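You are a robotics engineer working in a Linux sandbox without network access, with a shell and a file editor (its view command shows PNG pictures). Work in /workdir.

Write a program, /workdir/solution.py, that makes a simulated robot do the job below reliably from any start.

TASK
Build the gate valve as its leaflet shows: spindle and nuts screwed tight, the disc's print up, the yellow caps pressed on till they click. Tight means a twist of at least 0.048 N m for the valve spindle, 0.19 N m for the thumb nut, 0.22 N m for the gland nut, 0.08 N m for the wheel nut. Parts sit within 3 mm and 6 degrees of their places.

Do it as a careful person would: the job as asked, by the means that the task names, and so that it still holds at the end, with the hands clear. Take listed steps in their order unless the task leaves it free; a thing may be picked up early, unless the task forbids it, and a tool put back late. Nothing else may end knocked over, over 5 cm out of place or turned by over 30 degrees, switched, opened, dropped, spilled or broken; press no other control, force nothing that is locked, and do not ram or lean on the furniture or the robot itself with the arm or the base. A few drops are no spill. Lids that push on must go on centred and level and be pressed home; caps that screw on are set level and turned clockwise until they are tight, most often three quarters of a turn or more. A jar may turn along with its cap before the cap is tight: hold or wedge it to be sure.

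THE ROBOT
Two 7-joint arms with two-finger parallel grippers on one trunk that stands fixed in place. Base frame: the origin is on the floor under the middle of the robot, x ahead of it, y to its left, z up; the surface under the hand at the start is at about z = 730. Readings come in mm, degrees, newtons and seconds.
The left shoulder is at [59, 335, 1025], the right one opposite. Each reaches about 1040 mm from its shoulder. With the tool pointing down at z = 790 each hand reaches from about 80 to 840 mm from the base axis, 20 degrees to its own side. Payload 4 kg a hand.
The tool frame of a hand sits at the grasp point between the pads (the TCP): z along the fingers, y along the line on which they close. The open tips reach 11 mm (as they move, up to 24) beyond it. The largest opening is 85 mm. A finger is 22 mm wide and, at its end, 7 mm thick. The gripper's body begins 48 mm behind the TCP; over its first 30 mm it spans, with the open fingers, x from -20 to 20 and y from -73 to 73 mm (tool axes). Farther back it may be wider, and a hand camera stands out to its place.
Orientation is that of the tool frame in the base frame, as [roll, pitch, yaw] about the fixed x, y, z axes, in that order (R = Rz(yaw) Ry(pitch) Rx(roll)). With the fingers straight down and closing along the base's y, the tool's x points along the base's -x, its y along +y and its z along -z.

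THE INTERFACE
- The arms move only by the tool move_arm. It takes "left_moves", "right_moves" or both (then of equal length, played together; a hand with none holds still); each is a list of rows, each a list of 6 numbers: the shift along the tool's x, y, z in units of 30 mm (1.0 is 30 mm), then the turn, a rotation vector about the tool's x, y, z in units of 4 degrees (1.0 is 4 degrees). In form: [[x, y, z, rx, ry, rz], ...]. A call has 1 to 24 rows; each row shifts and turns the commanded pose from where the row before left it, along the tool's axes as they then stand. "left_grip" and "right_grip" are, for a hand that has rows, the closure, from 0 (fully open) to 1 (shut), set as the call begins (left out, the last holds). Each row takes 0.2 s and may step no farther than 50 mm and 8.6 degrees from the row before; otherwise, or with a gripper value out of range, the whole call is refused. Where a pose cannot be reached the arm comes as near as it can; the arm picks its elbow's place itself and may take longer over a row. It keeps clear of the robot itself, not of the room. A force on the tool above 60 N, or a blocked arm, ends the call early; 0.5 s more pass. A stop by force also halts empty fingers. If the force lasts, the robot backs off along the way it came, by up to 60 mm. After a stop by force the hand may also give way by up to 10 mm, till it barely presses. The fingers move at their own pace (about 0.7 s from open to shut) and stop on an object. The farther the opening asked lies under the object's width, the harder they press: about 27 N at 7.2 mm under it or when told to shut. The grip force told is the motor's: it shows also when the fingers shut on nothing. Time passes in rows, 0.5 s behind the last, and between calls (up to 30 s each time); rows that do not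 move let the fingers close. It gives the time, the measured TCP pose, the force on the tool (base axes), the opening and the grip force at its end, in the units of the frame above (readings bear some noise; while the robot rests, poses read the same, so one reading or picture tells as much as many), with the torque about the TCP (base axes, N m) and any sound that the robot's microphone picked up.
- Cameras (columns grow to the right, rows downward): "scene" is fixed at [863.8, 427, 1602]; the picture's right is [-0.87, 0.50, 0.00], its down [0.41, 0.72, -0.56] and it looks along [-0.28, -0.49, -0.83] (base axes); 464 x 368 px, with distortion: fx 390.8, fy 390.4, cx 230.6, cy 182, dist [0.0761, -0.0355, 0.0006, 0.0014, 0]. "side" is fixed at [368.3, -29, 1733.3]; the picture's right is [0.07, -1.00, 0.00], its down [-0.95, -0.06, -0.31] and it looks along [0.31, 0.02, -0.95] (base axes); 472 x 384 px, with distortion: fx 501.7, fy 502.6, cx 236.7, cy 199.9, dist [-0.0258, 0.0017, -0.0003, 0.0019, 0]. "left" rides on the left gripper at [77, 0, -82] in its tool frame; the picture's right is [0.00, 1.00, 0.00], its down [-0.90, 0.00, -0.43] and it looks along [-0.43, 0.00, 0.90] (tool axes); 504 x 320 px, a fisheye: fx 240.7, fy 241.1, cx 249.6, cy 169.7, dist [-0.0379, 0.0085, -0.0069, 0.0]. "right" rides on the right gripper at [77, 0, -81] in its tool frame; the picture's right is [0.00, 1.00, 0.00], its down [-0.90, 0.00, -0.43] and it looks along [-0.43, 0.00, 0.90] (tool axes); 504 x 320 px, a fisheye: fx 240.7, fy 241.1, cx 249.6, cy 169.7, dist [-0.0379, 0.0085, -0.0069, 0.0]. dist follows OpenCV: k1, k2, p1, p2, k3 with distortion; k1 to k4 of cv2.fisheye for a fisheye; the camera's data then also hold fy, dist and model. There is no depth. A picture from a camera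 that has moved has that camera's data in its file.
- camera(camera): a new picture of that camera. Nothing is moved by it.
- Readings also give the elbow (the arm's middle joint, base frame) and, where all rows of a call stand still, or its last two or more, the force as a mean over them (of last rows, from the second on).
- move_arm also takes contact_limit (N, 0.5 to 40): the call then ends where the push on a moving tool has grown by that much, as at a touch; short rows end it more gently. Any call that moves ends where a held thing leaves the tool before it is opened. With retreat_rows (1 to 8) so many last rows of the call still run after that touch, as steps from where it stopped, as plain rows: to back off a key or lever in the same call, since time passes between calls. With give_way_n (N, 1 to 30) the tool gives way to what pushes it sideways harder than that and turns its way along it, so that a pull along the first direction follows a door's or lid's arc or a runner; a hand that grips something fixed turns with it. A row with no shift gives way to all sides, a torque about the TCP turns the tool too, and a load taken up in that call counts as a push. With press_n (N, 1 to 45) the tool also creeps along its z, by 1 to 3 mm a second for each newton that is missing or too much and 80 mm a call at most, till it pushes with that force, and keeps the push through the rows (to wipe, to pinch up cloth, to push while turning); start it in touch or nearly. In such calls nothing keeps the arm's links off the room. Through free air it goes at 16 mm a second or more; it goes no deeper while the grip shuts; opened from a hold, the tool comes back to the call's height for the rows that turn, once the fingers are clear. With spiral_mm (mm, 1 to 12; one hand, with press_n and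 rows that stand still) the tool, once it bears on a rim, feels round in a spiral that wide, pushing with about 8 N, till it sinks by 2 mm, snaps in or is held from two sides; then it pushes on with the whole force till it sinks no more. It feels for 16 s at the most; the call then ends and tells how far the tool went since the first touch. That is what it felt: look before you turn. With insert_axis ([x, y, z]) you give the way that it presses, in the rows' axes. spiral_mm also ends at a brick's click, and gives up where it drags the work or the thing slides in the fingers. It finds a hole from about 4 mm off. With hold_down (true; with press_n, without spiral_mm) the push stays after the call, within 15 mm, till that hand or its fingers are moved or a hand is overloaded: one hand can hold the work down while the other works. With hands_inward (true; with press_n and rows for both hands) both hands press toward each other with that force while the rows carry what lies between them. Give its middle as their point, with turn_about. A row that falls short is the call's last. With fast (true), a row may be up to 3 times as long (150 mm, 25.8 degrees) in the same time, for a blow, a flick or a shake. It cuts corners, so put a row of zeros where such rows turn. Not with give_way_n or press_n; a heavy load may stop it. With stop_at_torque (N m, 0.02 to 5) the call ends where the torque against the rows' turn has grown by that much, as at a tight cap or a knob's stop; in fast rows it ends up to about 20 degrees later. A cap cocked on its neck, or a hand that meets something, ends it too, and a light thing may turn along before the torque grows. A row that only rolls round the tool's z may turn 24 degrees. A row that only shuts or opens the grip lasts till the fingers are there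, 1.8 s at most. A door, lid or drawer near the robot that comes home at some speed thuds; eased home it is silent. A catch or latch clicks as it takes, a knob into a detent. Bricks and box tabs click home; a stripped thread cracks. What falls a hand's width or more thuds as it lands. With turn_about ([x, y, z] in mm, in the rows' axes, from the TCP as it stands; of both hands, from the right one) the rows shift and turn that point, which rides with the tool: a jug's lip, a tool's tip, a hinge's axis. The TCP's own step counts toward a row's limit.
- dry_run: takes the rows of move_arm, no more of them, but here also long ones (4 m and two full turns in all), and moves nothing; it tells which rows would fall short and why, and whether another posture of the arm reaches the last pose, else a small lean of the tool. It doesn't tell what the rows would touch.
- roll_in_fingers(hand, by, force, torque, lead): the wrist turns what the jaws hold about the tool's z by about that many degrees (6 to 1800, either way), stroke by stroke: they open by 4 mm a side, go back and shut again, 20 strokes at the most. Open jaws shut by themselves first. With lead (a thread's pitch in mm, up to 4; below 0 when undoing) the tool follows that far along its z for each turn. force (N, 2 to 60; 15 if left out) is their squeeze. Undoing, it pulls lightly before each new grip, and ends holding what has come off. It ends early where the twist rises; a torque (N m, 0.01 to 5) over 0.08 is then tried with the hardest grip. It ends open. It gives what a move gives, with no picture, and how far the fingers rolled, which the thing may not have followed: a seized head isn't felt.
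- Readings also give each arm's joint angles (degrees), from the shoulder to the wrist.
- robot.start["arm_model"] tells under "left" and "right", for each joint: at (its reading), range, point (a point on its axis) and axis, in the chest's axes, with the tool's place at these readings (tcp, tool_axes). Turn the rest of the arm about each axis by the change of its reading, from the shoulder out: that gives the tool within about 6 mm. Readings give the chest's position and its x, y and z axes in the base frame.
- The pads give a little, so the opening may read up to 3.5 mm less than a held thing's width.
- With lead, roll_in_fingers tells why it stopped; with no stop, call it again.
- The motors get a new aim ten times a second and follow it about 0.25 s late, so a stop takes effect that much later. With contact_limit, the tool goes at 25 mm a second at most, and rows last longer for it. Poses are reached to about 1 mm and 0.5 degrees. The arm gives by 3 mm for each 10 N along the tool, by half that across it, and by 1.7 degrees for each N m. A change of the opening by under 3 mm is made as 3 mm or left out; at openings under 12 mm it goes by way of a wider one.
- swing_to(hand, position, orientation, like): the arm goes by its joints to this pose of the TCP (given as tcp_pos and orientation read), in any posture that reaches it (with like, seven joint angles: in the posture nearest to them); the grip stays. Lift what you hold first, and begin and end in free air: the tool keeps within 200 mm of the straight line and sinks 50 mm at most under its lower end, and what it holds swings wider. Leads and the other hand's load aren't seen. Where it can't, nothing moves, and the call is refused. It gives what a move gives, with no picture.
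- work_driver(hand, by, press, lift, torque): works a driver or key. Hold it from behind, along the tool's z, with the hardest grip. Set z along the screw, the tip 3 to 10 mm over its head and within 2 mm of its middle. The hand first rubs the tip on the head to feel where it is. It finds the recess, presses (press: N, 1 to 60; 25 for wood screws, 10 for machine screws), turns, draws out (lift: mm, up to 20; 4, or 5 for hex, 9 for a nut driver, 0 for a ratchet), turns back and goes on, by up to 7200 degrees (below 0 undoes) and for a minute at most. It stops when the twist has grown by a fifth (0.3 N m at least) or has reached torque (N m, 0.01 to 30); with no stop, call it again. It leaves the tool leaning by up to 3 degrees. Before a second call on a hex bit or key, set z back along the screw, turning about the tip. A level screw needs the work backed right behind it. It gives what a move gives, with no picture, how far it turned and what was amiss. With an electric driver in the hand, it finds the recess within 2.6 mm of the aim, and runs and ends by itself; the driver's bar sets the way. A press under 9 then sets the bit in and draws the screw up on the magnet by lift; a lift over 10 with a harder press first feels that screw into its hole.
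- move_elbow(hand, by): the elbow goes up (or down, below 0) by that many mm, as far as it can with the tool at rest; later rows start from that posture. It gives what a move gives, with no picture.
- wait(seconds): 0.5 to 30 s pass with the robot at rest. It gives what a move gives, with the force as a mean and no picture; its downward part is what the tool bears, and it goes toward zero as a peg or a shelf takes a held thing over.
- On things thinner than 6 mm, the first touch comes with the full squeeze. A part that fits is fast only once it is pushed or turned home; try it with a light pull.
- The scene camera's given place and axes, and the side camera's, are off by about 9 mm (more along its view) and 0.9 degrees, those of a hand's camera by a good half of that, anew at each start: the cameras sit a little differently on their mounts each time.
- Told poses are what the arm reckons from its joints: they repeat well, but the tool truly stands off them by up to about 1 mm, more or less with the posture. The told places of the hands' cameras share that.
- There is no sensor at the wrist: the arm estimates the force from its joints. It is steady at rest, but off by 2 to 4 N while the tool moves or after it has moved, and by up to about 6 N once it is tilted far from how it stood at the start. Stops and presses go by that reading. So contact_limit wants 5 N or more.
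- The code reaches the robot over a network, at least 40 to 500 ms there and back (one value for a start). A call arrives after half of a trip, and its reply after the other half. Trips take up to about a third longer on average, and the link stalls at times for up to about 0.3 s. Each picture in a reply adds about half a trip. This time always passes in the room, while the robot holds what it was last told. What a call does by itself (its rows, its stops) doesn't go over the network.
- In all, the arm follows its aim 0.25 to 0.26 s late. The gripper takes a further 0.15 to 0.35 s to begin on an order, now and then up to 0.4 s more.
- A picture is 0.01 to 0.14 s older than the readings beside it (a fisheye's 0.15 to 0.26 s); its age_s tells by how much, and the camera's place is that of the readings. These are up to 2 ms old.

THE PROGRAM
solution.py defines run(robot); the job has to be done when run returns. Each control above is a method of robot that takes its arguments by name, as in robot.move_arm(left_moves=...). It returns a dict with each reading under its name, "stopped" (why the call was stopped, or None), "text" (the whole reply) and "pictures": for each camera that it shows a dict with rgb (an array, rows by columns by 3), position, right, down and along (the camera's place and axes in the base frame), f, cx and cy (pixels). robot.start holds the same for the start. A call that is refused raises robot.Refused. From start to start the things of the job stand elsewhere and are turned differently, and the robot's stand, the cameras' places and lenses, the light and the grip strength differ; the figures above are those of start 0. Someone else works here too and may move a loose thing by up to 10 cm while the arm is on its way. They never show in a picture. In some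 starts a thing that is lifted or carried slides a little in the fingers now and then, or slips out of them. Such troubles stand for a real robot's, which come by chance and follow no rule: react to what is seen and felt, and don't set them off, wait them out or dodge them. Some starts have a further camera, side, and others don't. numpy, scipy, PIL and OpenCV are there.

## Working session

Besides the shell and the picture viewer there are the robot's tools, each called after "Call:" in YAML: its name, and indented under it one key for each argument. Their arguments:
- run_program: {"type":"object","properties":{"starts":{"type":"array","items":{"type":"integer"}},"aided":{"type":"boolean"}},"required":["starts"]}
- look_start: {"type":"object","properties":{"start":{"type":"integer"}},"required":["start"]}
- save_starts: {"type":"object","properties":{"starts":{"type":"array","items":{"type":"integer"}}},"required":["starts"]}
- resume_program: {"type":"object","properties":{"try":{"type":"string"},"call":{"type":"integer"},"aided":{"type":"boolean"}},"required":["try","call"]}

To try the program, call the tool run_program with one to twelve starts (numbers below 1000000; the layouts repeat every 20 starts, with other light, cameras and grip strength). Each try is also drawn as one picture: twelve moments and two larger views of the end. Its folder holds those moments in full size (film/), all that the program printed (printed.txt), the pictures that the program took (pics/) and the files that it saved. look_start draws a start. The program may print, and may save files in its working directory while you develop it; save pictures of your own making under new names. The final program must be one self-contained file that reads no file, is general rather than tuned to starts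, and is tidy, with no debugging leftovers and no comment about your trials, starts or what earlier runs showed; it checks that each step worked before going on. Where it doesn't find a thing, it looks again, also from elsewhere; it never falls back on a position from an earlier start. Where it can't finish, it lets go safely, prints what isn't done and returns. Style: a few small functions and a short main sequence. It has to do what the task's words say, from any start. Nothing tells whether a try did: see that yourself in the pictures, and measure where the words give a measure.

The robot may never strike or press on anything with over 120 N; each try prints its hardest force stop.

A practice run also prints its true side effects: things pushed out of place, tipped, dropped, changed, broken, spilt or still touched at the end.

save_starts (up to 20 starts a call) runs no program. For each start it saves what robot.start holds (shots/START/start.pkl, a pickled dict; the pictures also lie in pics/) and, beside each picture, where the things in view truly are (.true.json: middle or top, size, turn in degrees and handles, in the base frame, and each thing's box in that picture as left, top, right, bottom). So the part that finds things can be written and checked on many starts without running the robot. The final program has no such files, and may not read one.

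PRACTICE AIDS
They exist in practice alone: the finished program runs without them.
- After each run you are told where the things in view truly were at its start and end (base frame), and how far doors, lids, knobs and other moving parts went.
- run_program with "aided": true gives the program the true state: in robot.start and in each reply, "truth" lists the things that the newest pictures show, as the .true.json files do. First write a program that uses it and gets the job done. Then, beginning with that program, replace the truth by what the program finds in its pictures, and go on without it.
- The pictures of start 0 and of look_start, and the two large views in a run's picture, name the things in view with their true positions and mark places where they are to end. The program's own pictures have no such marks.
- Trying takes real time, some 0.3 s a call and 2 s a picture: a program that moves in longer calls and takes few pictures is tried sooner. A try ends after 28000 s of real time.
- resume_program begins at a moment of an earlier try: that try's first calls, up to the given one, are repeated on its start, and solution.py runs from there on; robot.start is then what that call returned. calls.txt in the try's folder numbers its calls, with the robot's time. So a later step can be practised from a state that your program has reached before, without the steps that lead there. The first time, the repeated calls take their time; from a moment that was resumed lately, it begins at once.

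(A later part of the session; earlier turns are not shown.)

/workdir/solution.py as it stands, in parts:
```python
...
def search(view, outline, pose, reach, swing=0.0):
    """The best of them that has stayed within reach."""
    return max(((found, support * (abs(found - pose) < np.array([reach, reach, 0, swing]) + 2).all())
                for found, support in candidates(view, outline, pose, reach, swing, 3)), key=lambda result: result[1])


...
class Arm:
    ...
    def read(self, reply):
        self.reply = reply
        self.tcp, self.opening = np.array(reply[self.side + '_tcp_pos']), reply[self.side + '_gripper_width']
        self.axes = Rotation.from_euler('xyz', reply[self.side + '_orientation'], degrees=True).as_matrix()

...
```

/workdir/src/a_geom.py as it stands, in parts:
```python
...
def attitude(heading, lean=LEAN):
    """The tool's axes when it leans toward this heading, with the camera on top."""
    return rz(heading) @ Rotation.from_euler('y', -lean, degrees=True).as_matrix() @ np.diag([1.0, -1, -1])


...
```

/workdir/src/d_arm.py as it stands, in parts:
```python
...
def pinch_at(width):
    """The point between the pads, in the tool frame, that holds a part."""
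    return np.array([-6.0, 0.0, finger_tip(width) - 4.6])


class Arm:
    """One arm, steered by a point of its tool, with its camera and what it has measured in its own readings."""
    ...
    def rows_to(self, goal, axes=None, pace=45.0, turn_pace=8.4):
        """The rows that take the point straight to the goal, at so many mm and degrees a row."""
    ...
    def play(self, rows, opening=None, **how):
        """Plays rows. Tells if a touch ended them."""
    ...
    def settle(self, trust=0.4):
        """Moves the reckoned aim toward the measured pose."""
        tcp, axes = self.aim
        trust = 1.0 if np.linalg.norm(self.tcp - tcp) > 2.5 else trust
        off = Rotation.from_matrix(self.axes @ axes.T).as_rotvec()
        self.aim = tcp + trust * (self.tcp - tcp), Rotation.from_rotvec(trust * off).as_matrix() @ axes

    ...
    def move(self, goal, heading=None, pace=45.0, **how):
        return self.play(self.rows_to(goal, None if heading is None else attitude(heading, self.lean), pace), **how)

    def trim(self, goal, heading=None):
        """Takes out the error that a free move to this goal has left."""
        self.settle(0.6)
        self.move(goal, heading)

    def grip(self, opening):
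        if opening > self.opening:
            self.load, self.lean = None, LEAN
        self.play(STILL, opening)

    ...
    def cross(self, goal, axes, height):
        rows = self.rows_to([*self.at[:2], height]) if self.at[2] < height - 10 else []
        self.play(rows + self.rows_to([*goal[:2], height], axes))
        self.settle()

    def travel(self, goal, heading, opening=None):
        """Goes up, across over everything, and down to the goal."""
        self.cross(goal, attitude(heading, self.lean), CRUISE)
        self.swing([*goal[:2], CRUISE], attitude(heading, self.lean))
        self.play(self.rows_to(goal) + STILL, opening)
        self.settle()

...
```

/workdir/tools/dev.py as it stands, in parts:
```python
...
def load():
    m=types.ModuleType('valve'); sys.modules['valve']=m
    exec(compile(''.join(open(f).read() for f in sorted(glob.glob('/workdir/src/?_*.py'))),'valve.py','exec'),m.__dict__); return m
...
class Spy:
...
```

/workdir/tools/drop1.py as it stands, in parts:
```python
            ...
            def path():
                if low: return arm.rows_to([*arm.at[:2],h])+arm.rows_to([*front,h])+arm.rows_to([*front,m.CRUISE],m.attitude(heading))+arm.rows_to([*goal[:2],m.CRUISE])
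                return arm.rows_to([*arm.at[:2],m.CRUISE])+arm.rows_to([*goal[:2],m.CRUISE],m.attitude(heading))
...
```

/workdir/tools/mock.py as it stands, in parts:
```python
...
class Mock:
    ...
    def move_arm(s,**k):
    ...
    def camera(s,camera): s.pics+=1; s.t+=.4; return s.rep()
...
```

View /workdir/view/m.png

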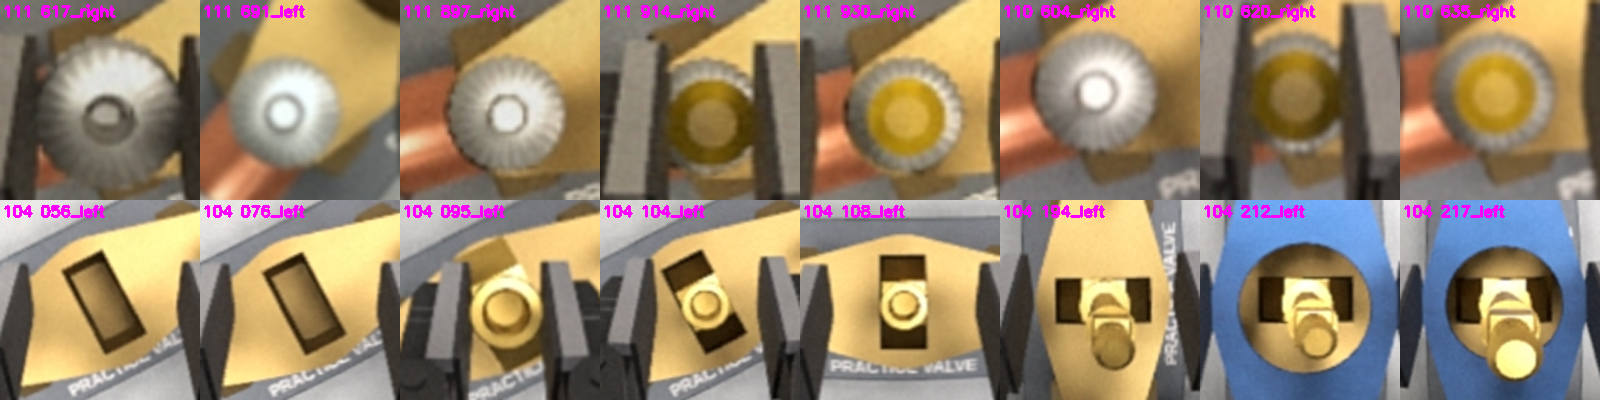

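View /workdir/runs/052_start109/film.png

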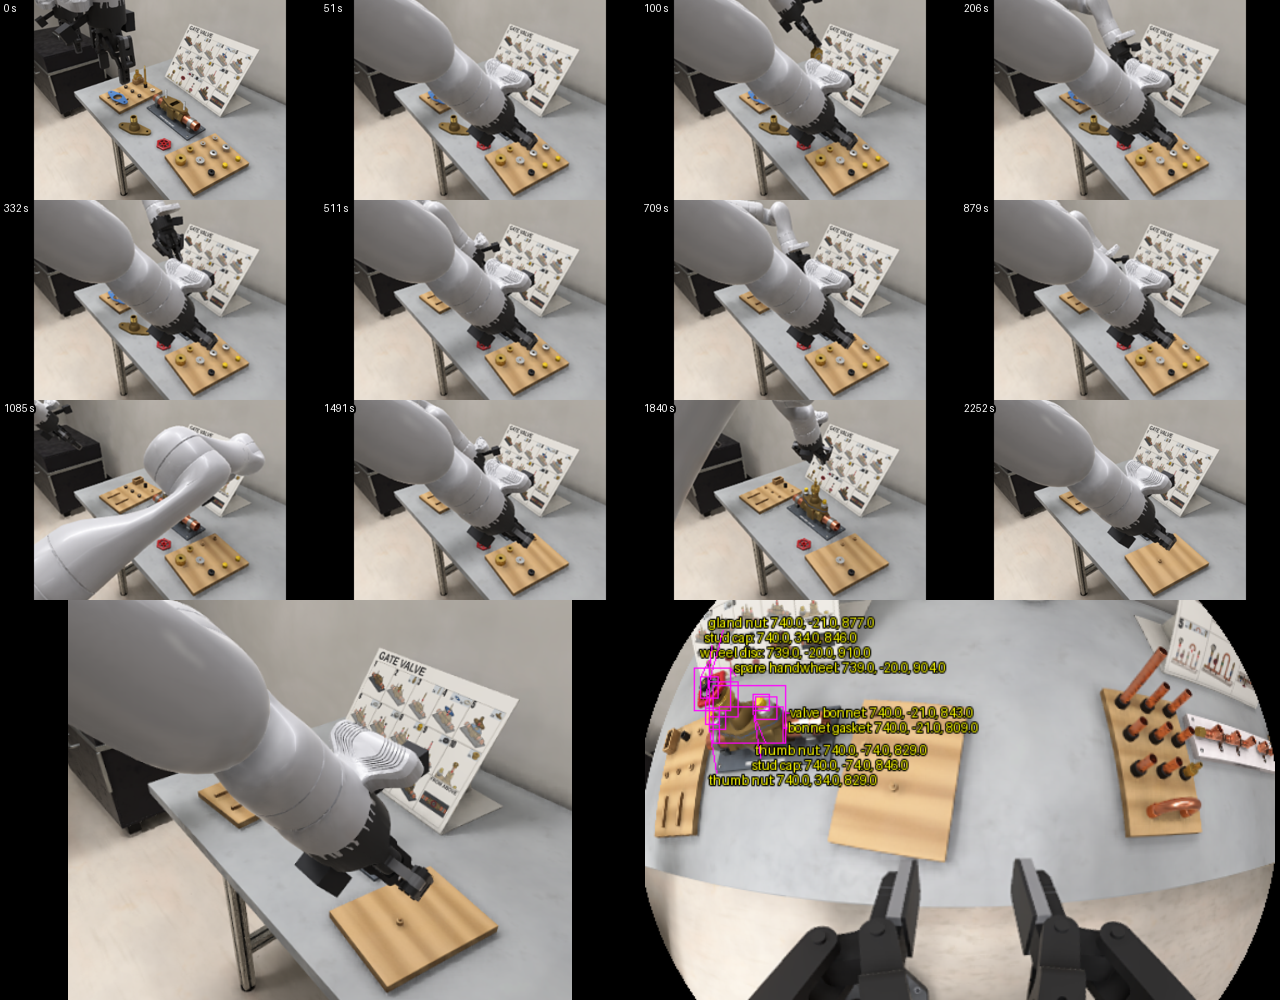

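```bash
cd /workdir; cat tools/strokes.py; grep -l -i "torque" tools/*.py; grep -n -i -E "open\(|import |pickle|truth|TODO|debug|start [0-9]|run [0-9]" solution.py; python3 - <<'E'
import ast,re
s=open('/workdir/solution.py').read(); t=ast.parse(s)
names=[n.name for n in ast.walk(t) if isinstance(n,(ast.FunctionDef,ast.ClassDef))]+[x.id for n in t.body if isinstance(n,ast.Assign) for tg in n.targets for x in ast.walk(tg) if isinstance(x,ast.Name)]
print('unused:',[n for n in names if len(re.findall(r'\b'+n+r'\b',s))<2])
E
python3 - <<'E'
import re,glob,numpy as np,collections
R=collections.defaultdict(list)
for run in sorted(glob.glob('/workdir/runs/048_*')):
    steps=[(int(l.split()[0][1:]),l.split('==== ')[1].split(' ',1)[1].strip()) for l in open(run+'/trace.txt') if '====' in l]
    per=collections.defaultdict(list)
    for l in open(run+'/log.txt'):
        if "'fast': False" in l:
            n=int(l.split()[0]); name=[s for k,s in steps if k<n][-1]; per[name].append(float(re.search(r' T (\S+) (\S+) (\S+)',l).group(3)))
    for k,v in per.items(): R[k].append((v[0],max(np.abs(v[-4:]))))
for k,v in R.items(): print(k,len(v),'first slow stroke',np.round([a for a,b in v],2),'last strokes',np.round([b for a,b in v],2))
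E
```

```text
import sys,glob,re,numpy as np
for r in sorted(glob.glob('/workdir/runs/'+sys.argv[1]+'*')):
    tr=[(int(l.split()[0][1:]),l.split('==== ')[1].strip()) for l in open(r+'/trace.txt') if '====' in l]+[(9999,'')]
    L=[l for l in open(r+'/log.txt')]
    for (a,name),(b,_) in zip(tr,tr[1:]):
        if sys.argv[2] not in name: continue
        P=[]
        for l in L:
            w=l.split()
            if a<=int(w[0])<=b and "_grip': 1.0" in l and int(w[4])>3:
                P.append([*map(float,re.search(r' p (\S+) (\S+) (\S+)',l).groups()),float(re.search(r' w (\S+)',l).group(1)),int(w[4])])
        if not P: continue
        P=np.array(P); med=np.median(P[:10,:2],0)
        print(r[-2:],' '.join(f'{np.hypot(*(p[:2]-med)):.0f}'+('s' if p[4]>11 and 'fast' in sys.argv else '') for p in P[int(sys.argv[3]):]),'| w',' '.join(f'{p[3]:.1f}' for p in P[-7:]))
tools/dev.py
tools/ex.py
tools/explib.py
7:from contextlib import suppress
8:from dataclasses import dataclass, field, replace
9:from itertools import islice
11:import cv2
12:import numpy as np
13:from scipy.optimize import least_squares
14:from scipy.spatial.transform import Rotation
unused: ['run']
spindle 11 first slow stroke [ 0.1   0.43  0.31 -0.01 -0.14  0.22  0.13 -0.12 -0.01  0.07  0.03] last strokes [0.32 0.33 0.6  0.14 0.17 0.41 0.14 0.19 0.24 0.2  0.19]
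thumb nut 1 11 first slow stroke [-0.16  0.14  0.16 -0.42  0.2   0.37  0.03  0.05 -0.07  0.25 -0.31] last strokes [0.08 0.18 0.42 0.16 0.35 0.52 0.47 0.45 0.16 0.45 0.52]
thumb nut 2 11 first slow stroke [ 0.07  0.55  0.33  0.4   0.42  0.35  0.35  0.37  0.   -0.04  0.34] last strokes [0.37 0.49 0.33 0.78 0.26 0.44 0.22 0.36 0.23 0.21 0.22]
gland nut 11 first slow stroke [ 0.04  0.22  0.28  0.74  0.35  0.59 -0.08  0.28  0.08 -0.12  0.19] last strokes [0.72 0.65 0.21 1.25 0.41 0.3  0.41 0.53 0.26 0.15 0.39]
wheel nut 11 first slow stroke [-0.06  0.37  0.21  0.85  0.55  0.53  0.22  0.47  0.09 -0.11  0.34] last strokes [0.46 0.66 0.21 0.81 0.43 0.55 0.3  0.56 0.13 0.27 0.41]
```

```bash
cd /workdir; grep -l -i -E "undo|twist|loosen|breakaway|stop_at_torque|roll_in" runs/*/solution.py | head -30; grep -h -i -E "twist|torque against|slipped round|rolled" runs/0[0-3]*/printed.txt runs/0[0-3]*/log.txt 2>/dev/null | cut -c1-260 | head -30; ls tools
```

```text
runs/010_start0/solution.py
runs/015_start0/solution.py
runs/016_start0/solution.py
runs/018_start0/solution.py
runs/031_start0/solution.py
roll: t126 p[733.1 -25.4 902.3] F[-2.2 -1.1 0.5] T[0.18 -0.25 -0.08] w15.9 g0.0 fingers rolled: 360.0 strokes: 6
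{'fingers rolled': 360.0, 'strokes': 6} [22.2, 64.0, -8.6, 24.9, 6.9, 82.7, -1.1] 71.26259446144104
roll: t172 p[733.2 -25.7 900.0] F[-0.6 -1.1 2.1] T[0.11 -0.10 -0.09] w16.6 g0.2 fingers rolled: 360.0 strokes: 6
{'fingers rolled': 360.0, 'strokes': 6} [22.0, 62.9, -5.4, 27.6, 2.5, 80.5, -0.1] 139.09816765785217
roll: t234 p[733.7 -26.2 898.8] F[-1.7 -0.7 0.0] T[-0.05 -0.25 0.06] w15.9 g0.1 fingers rolled: 520.0 strokes: 8
{'fingers rolled': 520.0, 'strokes': 8} [26.6, 63.2, 17.2, 27.2, -18.6, 82.0, -155.0] 233.64690685272217
roll: t255 p[733.9 -25.1 899.4] F[-0.5 -1.0 1.0] T[-0.03 0.21 -0.04] w16.6 g0.0 fingers rolled: 2.0 strokes: 2 stopped: the twist at the wrist rose to the torque asked for
{'fingers rolled': 2.0, 'strokes': 2} [21.8, 63.9, -4.9, 25.5, 1.2, 82.1, 15.9] 261.11448979377747
  tip [ 0.2 -0.6] 101.67438 twist 26.273860668185623
__pycache__
bundle.py
carry.py
dev.py
drop1.py
ex.py
exp_tip.py
explib.py
fit.py
fk.py
forms.py
geo.py
hand.py
harness.py
leaf.py
m1.py
m2.py
m3.py
m4.py
m5.py
m6.py
mock.py
mont.py
par.pkl
par2.pkl
probes.py
seg.py
sh.py
slides.py
strokes.py
t10.py
t8.py
t9.py
tints.py
tip2.py
tip3.py
tips.py
tr.py
tv1.py
tv2.py
tv3.py
tv4.py
tv5.py
tv6.py
tv7.py
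wide2.py
wide3.py
zoom.py
```

```bash
cd /workdir; cp solution.py /tmp/final_solution.py; ls runs/052_start109/pics/*.png | xargs -n1 basename | sort -n | sed -n '44,58p' | tr '\n' ' '
cat > tools/exp_twist.py <<'E'
import sys; sys.path.insert(0,'/workdir/tools')
import dev,numpy as np,types
def main(robot):
    m=dev.load(); robot=dev.Spy(robot); s=dict(robot.wait(seconds=0.5)); s['pictures']=robot.camera(camera='left')['pictures']; robot.start=s
    A=m.Arm(robot,'left',[]); A.point=m.pinch_at(25)
    def nut():
        t=[t for t in robot.camera(camera='left')['truth'] if t['name']=='thumb nut' and abs(t['centre'][1]-34)<5]
        return t[0]['yaw'] if t else None
    c=np.array([740,34,831.]); A.travel(c+40*m.UP,-30,36); A.move(c,pace=8); A.trim(c,-30)
    def sweep(hs):
        T=[]
        for h in hs:
            A.play(A.rows_to(c,m.attitude(h),turn_pace=2.5)+m.STILL*3); T.append(A.reply['left_torque'][2])
        return np.array(T)
    cw,ccw=range(-34,-59,-4),range(-56,-29,2)
    b1,b2=sweep(cw),sweep(ccw); b3,b4=sweep(cw),sweep(ccw)
    print('open cw ',b1,b3); print('open ccw',b2,b4)
    y=nut(); A.grip(0); print('grip',A.opening,A.reply['left_gripper_force'],'yaw',y)
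    g=sweep(cw); print('grip cw minus open',g-b3,'yaw',nut())
    for h,b in zip(ccw,b4):
        t=sweep([h])[0]; print('undo',h,round(t-b,2),'yaw',nut())
    A.grip(36); A.move(c+60*m.UP)
E
cat > solution.py <<'E'
import sys; sys.path.insert(0,'/workdir/tools')
import exp_twist
def run(robot): exp_twist.main(robot)
E
echo; sed -n '415,432p' runs/052_start109/calls.txt
```

```text
319_right.png 323_right.png 330_right.png 335_right.png 340_right.png 347_right.png 351_right.png 359_right.png 363_right.png 368_right.png 375_right.png 380_right.png 392_left.png 488_right.png 493_right.png 
415 892.6 s move_arm
416 896.4 s move_arm
417 900.5 s move_arm
418 906.0 s move_arm
419 909.8 s move_arm
420 913.8 s move_arm
421 919.3 s move_arm
422 923.1 s move_arm
423 927.3 s move_arm
424 932.8 s move_arm
425 936.7 s move_arm
426 940.7 s move_arm
427 944.8 s move_arm
428 948.8 s swing_to
429 949.9 s move_arm
430 953.7 s move_arm
431 955.7 s swing_to
432 957.1 s move_arm
```

Call:
resume_program:
  try: "052_start109"
  call: 429
  aided: true

```text
start 109: the program ran to its end; ended at 1064 s after 89 calls; force stops 0; side effects: none; picture: runs/053_start109/film.png
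truly, at the start (base frame, mm): gate wedge middle [771.0, 298.0, 785.0], turned -86.0 degrees; thrust washer middle [780.0, 185.0, 757.0], turned -86.0 degrees; bonnet gasket middle [616.0, 231.0, 758.0], turned -86.0 degrees; valve bonnet middle [572.0, 24.0, 762.0], turned -59.0 degrees; bonnet washer middle [761.0, -217.0, 757.0], turned -98.0 degrees; bonnet washer middle [706.0, -209.0, 757.0], turned -98.0 degrees; packing ring middle [695.0, 291.0, 757.0], turned -86.0 degrees; packing ring middle [699.0, 237.0, 757.0], turned -86.0 degrees; packing ring middle [703.0, 183.0, 757.0], turned -86.0 degrees; packing gland middle [652.0, -201.0, 754.0], turned -98.0 degrees; spare handwheel middle [610.0, -112.0, 734.0], turned -73.0 degrees; wheel disc middle [644.0, -255.0, 757.0], turned -98.0 degrees; valve spindle middle [776.0, 238.0, 807.0], turned -86.0 degrees; thumb nut middle [753.0, -271.0, 755.0], turned -98.0 degrees; stud cap middle [745.0, -324.0, 755.0], turned -98.0 degrees; thumb nut middle [698.0, -263.0, 755.0], turned -98.0 degrees
truly, at the end (base frame, mm): gate wedge middle [740.0, -20.0, 787.0], turned -91.0 degrees; thrust washer middle [741.0, -21.0, 835.0], turned -93.0 degrees; bonnet gasket middle [741.0, -21.0, 809.0], turned -90.0 degrees; valve bonnet middle [740.0, -21.0, 843.0], turned -90.0 degrees; bonnet washer middle [740.0, -74.0, 821.0], turned -71.0 degrees; packing ring middle [695.0, 291.0, 757.0], turned -86.0 degrees; packing ring middle [699.0, 237.0, 757.0], turned -86.0 degrees; packing ring middle [703.0, 183.0, 757.0], turned -86.0 degrees; packing gland middle [652.0, -201.0, 754.0], turned -98.0 degrees; spare handwheel middle [610.0, -112.0, 734.0], turned -73.0 degrees; wheel disc middle [644.0, -255.0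, 757.0], turned -98.0 degrees; valve spindle middle [741.0, -20.0, 865.0], turned -91.0 degrees; thumb nut middle [753.0, -271.0, 755.0], turned -98.0 degrees; stud cap middle [745.0, -324.0, 755.0], turned -98.0 degrees; thumb nut middle [740.0, 34.0, 829.0], turned -162.0 degrees; stud cap middle [691.0, -316.0, 755.0], turned -98.0 degrees
open cw  [0.29 0.2  0.21 0.08 0.09 0.1  0.04] [ 0.32  0.21  0.25  0.17  0.01 -0.19 -0.1 ]
open ccw [-0.08  0.03  0.01  0.04  0.02  0.01 -0.04  0.1   0.15  0.29  0.23  0.03  0.06  0.  ] [ 0.07  0.09 -0.01 -0.07 -0.01 -0.02  0.    0.09 -0.09 -0.06  0.09  0.19  0.09  0.08]
grip 24.1 34.1 yaw -165.0
grip cw minus open [0.   0.16 0.08 0.12 0.16 0.22 0.  ] yaw -166.0
undo -56 -0.4 yaw -165.0
undo -54 -0.48 yaw -165.0
undo -52 -0.48 yaw -164.0
undo -50 -0.31 yaw -164.0
undo -48 -0.41 yaw -163.0
undo -46 -0.32 yaw -163.0
undo -44 -0.27 yaw -163.0
undo -42 -0.44 yaw -162.0
undo -40 -0.21 yaw -162.0
undo -38 -0.13 yaw -162.0
undo -36 -0.19 yaw -162.0
undo -34 -0.17 yaw -162.0
undo -32 -0.25 yaw -162.0
undo -30 -0.23 yaw -162.0
```

```bash
cd /workdir; cp /tmp/final_solution.py solution.py; cmp solution.py runs/052_start102/solution.py && echo restored; python3 - <<'E'
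import re,numpy as np
rows=[]
for l in open('/workdir/runs/053_start109/log.txt'):
    g=re.search(r' p (\S+) (\S+) (\S+) o (\S+) (\S+) (\S+) F (\S+) (\S+) (\S+) T (\S+) (\S+) (\S+) w (\S+)',l)
    if g and 'move_arm' in l:
        v=np.array(g.groups(),float); r=(v[:3]-[740,34,831])/1000
        print(l.split()[0],f'h{v[5]:.1f} w{v[12]} F',v[6:9],f'Tz {v[11]:.2f} axis {v[11]+np.cross(r,v[6:9])[2]:.2f}')
E
```

```text
restored
3 h-30.4 w34.3 F [-0.2 -2.1  1.7] Tz 0.16 axis 0.17
5 h-30.3 w34.3 F [ 0.6 -1.6  0.4] Tz 0.00 axis 0.01
6 h-30.3 w34.3 F [-0.9 -1.4  0.6] Tz 0.19 axis 0.20
7 h-29.9 w34.3 F [-1.3 -2.2  0.2] Tz 0.28 axis 0.30
8 h-33.9 w34.3 F [-1.6 -1.8  0.1] Tz 0.29 axis 0.31
9 h-37.7 w34.3 F [-0.9 -2.  -0.5] Tz 0.20 axis 0.22
10 h-41.7 w34.3 F [-1.2 -2.5  0.1] Tz 0.21 axis 0.23
11 h-45.8 w34.3 F [-0.2 -1.6 -0.6] Tz 0.08 axis 0.09
12 h-49.9 w34.3 F [ 0.5 -2.3 -1.5] Tz 0.09 axis 0.10
13 h-53.6 w34.3 F [ 1.2 -2.1 -1.7] Tz 0.10 axis 0.10
14 h-57.6 w34.3 F [ 0.4 -1.9 -1.5] Tz 0.04 axis 0.04
15 h-55.7 w34.3 F [ 0.8 -1.7 -1.3] Tz -0.08 axis -0.08
16 h-53.8 w34.3 F [-0.5 -2.2 -1.4] Tz 0.03 axis 0.04
17 h-51.8 w34.3 F [-0.1 -2.7 -1.3] Tz 0.01 axis 0.02
18 h-50.0 w34.3 F [ 0.2 -3.3 -1.5] Tz 0.04 axis 0.05
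19 h-47.9 w34.3 F [ 0.  -2.7 -0.8] Tz 0.02 axis 0.03
20 h-45.9 w34.3 F [ 0.6 -1.8 -0.6] Tz 0.01 axis 0.02
21 h-44.0 w34.3 F [ 0.5 -1.9 -0.9] Tz -0.04 axis -0.03
22 h-42.0 w34.3 F [ 0.2 -1.6 -0.1] Tz 0.10 axis 0.11
23 h-39.8 w34.3 F [-0.6 -1.4 -1.2] Tz 0.15 axis 0.16
24 h-37.8 w34.3 F [-2.  -1.9 -1.2] Tz 0.29 axis 0.31
25 h-35.8 w34.3 F [-1.6 -2.2 -1.5] Tz 0.23 axis 0.25
26 h-33.7 w34.3 F [-0.5 -1.5 -0.7] Tz 0.03 axis 0.04
27 h-31.8 w34.3 F [-0.4 -2.2 -0.2] Tz 0.06 axis 0.08
28 h-29.8 w34.3 F [-0.5 -2.4  0.1] Tz 0.00 axis 0.02
29 h-33.8 w34.3 F [-1.5 -3.   0.6] Tz 0.32 axis 0.34
30 h-37.8 w34.3 F [-0.3 -1.9  0. ] Tz 0.21 axis 0.22
31 h-41.7 w34.3 F [-1.7 -2.3  2.1] Tz 0.25 axis 0.27
32 h-45.7 w34.3 F [-1.2 -1.5 -0.1] Tz 0.17 axis 0.18
33 h-49.8 w34.3 F [-0.6 -1.2  0.5] Tz 0.01 axis 0.02
34 h-53.6 w34.3 F [ 0.3 -0.3 -0.3] Tz -0.19 axis -0.19
35 h-57.7 w34.3 F [ 0.7 -1.3 -0.8] Tz -0.10 axis -0.10
36 h-55.8 w34.3 F [-0.6 -1.6 -0.5] Tz 0.07 axis 0.08
37 h-53.8 w34.3 F [ 0.1 -2.8 -0.7] Tz 0.09 axis 0.10
38 h-51.9 w34.3 F [-0.3 -1.   0.1] Tz -0.01 axis -0.00
39 h-49.9 w34.3 F [-0.5 -1.2  0.1] Tz -0.07 axis -0.06
40 h-47.9 w34.3 F [-0.6 -2.2 -0.3] Tz -0.01 axis 0.00
41 h-45.7 w34.3 F [-0.3 -1.9 -1.1] Tz -0.02 axis -0.01
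42 h-43.5 w34.3 F [-0.5 -2.2 -1.3] Tz 0.00 axis 0.01
43 h-42.0 w34.3 F [-0.3 -3.  -0.6] Tz 0.09 axis 0.11
44 h-40.0 w34.3 F [-0.3 -2.2 -0.1] Tz -0.09 axis -0.08
45 h-38.0 w34.3 F [ 0.4 -2.2  0.5] Tz -0.06 axis -0.05
46 h-35.8 w34.3 F [-0.2 -1.7  0.4] Tz 0.09 axis 0.10
47 h-33.9 w34.3 F [-0.7 -2.1  0.3] Tz 0.19 axis 0.21
48 h-31.9 w34.3 F [-0.3 -2.4  0.3] Tz 0.09 axis 0.11
49 h-30.0 w34.3 F [ 0.5 -2.6  0.1] Tz 0.08 axis 0.09
51 h-30.0 w24.1 F [ 0.3 -2.8  0.1] Tz 0.15 axis 0.17
52 h-33.2 w24.5 F [ 1.9 -3.9 -0.3] Tz 0.32 axis 0.34
53 h-37.3 w24.8 F [ 0.7 -5.2 -0.4] Tz 0.37 axis 0.40
54 h-41.1 w24.8 F [-0.4 -3.9 -1. ] Tz 0.33 axis 0.35
55 h-45.5 w24.8 F [-1.8 -3.5 -0.5] Tz 0.29 axis 0.32
56 h-49.3 w24.8 F [-0.9 -4.7 -1. ] Tz 0.17 axis 0.20
57 h-53.4 w24.8 F [ 1.4 -5.7 -0.5] Tz 0.03 axis 0.05
58 h-57.5 w24.5 F [-0.3 -5.4 -0.5] Tz -0.10 axis -0.08
60 h-56.5 w24.5 F [ 1.4 -4.8  0. ] Tz -0.33 axis -0.32
62 h-54.4 w24.5 F [-1.4 -4.1  0.9] Tz -0.39 axis -0.36
64 h-52.1 w24.8 F [-2.3 -3.9  1.3] Tz -0.49 axis -0.46
66 h-50.2 w24.8 F [-2.6 -4.1  0.7] Tz -0.38 axis -0.35
68 h-48.2 w24.8 F [-3.3 -3.   1.6] Tz -0.42 axis -0.39
70 h-46.2 w24.8 F [-2.2 -3.4  1.2] Tz -0.34 axis -0.31
72 h-44.0 w24.8 F [-2.1 -3.7  2. ] Tz -0.27 axis -0.24
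74 h-42.0 w24.8 F [-1.4 -3.3  2.3] Tz -0.35 axis -0.32
76 h-39.7 w24.8 F [-4.4 -2.6  2.6] Tz -0.30 axis -0.26
78 h-38.0 w24.8 F [-1.5 -3.7  2. ] Tz -0.19 axis -0.16
80 h-35.8 w24.8 F [-1.8 -3.7  1.7] Tz -0.10 axis -0.07
82 h-33.6 w24.8 F [ 0.4 -3.3  1.6] Tz 0.02 axis 0.04
84 h-31.6 w24.5 F [-1.  -2.7  2.5] Tz -0.16 axis -0.14
86 h-29.6 w24.5 F [ 0.  -1.5  2.2] Tz -0.15 axis -0.14
88 h-29.9 w36.4 F [ 0.2 -1.3  1.4] Tz 0.02 axis 0.03
89 h-29.9 w36.4 F [-1.4 -1.5  0.7] Tz 0.25 axis 0.26
```

```bash
cd /workdir; python3 - <<'E'
s=open('tools/exp_twist.py').read().split("    c=np.array")[0]
s+='''    c=np.array([740,34,831.]); A.travel(c+40*m.UP,-8,34); A.move(c,pace=8); A.trim(c,-8); print('yaw',nut())
    for thr in (0.2,0.3,0.4,0.55,0.7):
        for opening in (34,0,34,0):
            A.play(m.STILL*4,opening)
            A.read(robot.move_arm(left_moves=A.rows_to(c,m.attitude(-68),turn_pace=2.51),stop_at_torque=thr)); st=A.reply['stopped']; h=A.heading
            if st: A.settle(1.0)
            print(thr,'grip' if opening==0 else 'open','STOP' if st else 'ran',round(h),'w',A.opening,'yaw',nut() if opening==0 else '')
            A.play(m.STILL*2,34); A.move(c,-8); A.trim(c,-8)
    A.move(c+60*m.UP)
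'''
open('tools/exp_twist.py','w').write(s)
E
printf "import sys; sys.path.insert(0,'/workdir/tools')\nimport exp_twist\ndef run(robot): exp_twist.main(robot)\n" > solution.py
```

```text
(no output)
```

Call:
resume_program:
  try: "052_start109"
  call: 429
  aided: true

```text
start 109: the program ran to its end; ended at 1198 s after 119 calls; force stops 0; side effects: none; picture: runs/054_start109/film.png
truly, at the start (base frame, mm): gate wedge middle [771.0, 298.0, 785.0], turned -86.0 degrees; thrust washer middle [780.0, 185.0, 757.0], turned -86.0 degrees; bonnet gasket middle [616.0, 231.0, 758.0], turned -86.0 degrees; valve bonnet middle [572.0, 24.0, 762.0], turned -59.0 degrees; bonnet washer middle [761.0, -217.0, 757.0], turned -98.0 degrees; bonnet washer middle [706.0, -209.0, 757.0], turned -98.0 degrees; packing ring middle [695.0, 291.0, 757.0], turned -86.0 degrees; packing ring middle [699.0, 237.0, 757.0], turned -86.0 degrees; packing ring middle [703.0, 183.0, 757.0], turned -86.0 degrees; packing gland middle [652.0, -201.0, 754.0], turned -98.0 degrees; spare handwheel middle [610.0, -112.0, 734.0], turned -73.0 degrees; wheel disc middle [644.0, -255.0, 757.0], turned -98.0 degrees; valve spindle middle [776.0, 238.0, 807.0], turned -86.0 degrees; thumb nut middle [753.0, -271.0, 755.0], turned -98.0 degrees; stud cap middle [745.0, -324.0, 755.0], turned -98.0 degrees; thumb nut middle [698.0, -263.0, 755.0], turned -98.0 degrees
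truly, at the end (base frame, mm): bonnet gasket middle [740.0, -21.0, 809.0], turned -90.0 degrees; valve bonnet middle [740.0, -21.0, 843.0], turned -91.0 degrees; bonnet washer middle [739.0, -74.0, 821.0], turned -71.0 degrees; packing ring middle [695.0, 291.0, 757.0], turned -86.0 degrees; packing ring middle [699.0, 237.0, 757.0], turned -86.0 degrees; packing ring middle [703.0, 183.0, 757.0], turned -86.0 degrees; packing gland middle [652.0, -201.0, 754.0], turned -98.0 degrees; spare handwheel middle [610.0, -112.0, 734.0], turned -73.0 degrees; wheel disc middle [644.0, -255.0, 757.0], turned -98.0 degrees; valve spindle middle [740.0, -20.0, 865.0], turned -91.0 degrees; thumb nut middle [753.0, -271.0, 755.0], turned -98.0 degrees; stud cap middle [745.0, -324.0, 755.0], turned -98.0 degrees; thumb nut middle [740.0, 34.0, 829.0], turned -172.0 degrees; stud cap middle [691.0, -316.0, 755.0], turned -98.0 degrees; gland nut middle [594.0, -217.0, 758.0], turned -98.0 degrees; wheel nut middle [636.0, -308.0, 754.0], turned -98.0 degrees
yaw -165.0
0.2 open ran -68 w 34.3 yaw 
0.2 grip ran -67 w 24.8 yaw -166.0
0.2 open ran -68 w 33.7 yaw 
0.2 grip STOP -34 w 24.5 yaw -166.0
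0.3 open ran -68 w 34.3 yaw 
0.3 grip STOP -9 w 24.8 yaw -166.0
0.3 open STOP -26 w 33.7 yaw 
0.3 grip ran -67 w 24.5 yaw -167.0
0.4 open ran -68 w 34.3 yaw 
0.4 grip STOP -20 w 24.8 yaw -167.0
0.4 open ran -68 w 34.0 yaw 
0.4 grip ran -67 w 24.5 yaw -169.0
0.55 open ran -68 w 34.3 yaw 
0.55 grip ran -67 w 24.5 yaw -169.0
0.55 open ran -68 w 34.3 yaw 
0.55 grip ran -68 w 24.5 yaw -170.0
0.7 open ran -68 w 34.3 yaw 
0.7 grip ran -67 w 24.1 yaw -171.0
0.7 open ran -68 w 34.3 yaw 
0.7 grip ran -68 w 24.1 yaw -172.0
```

```bash
cd /workdir; cp /tmp/final_solution.py solution.py; cmp solution.py runs/052_start102/solution.py && echo restored
```

```text
restored
```

```bash
cd /workdir && cmp solution.py /tmp/final_solution.py && echo identical && python3 -m py_compile solution.py && echo compiles && wc -l solution.py
```

```text
identical
compiles
1073 solution.py
```

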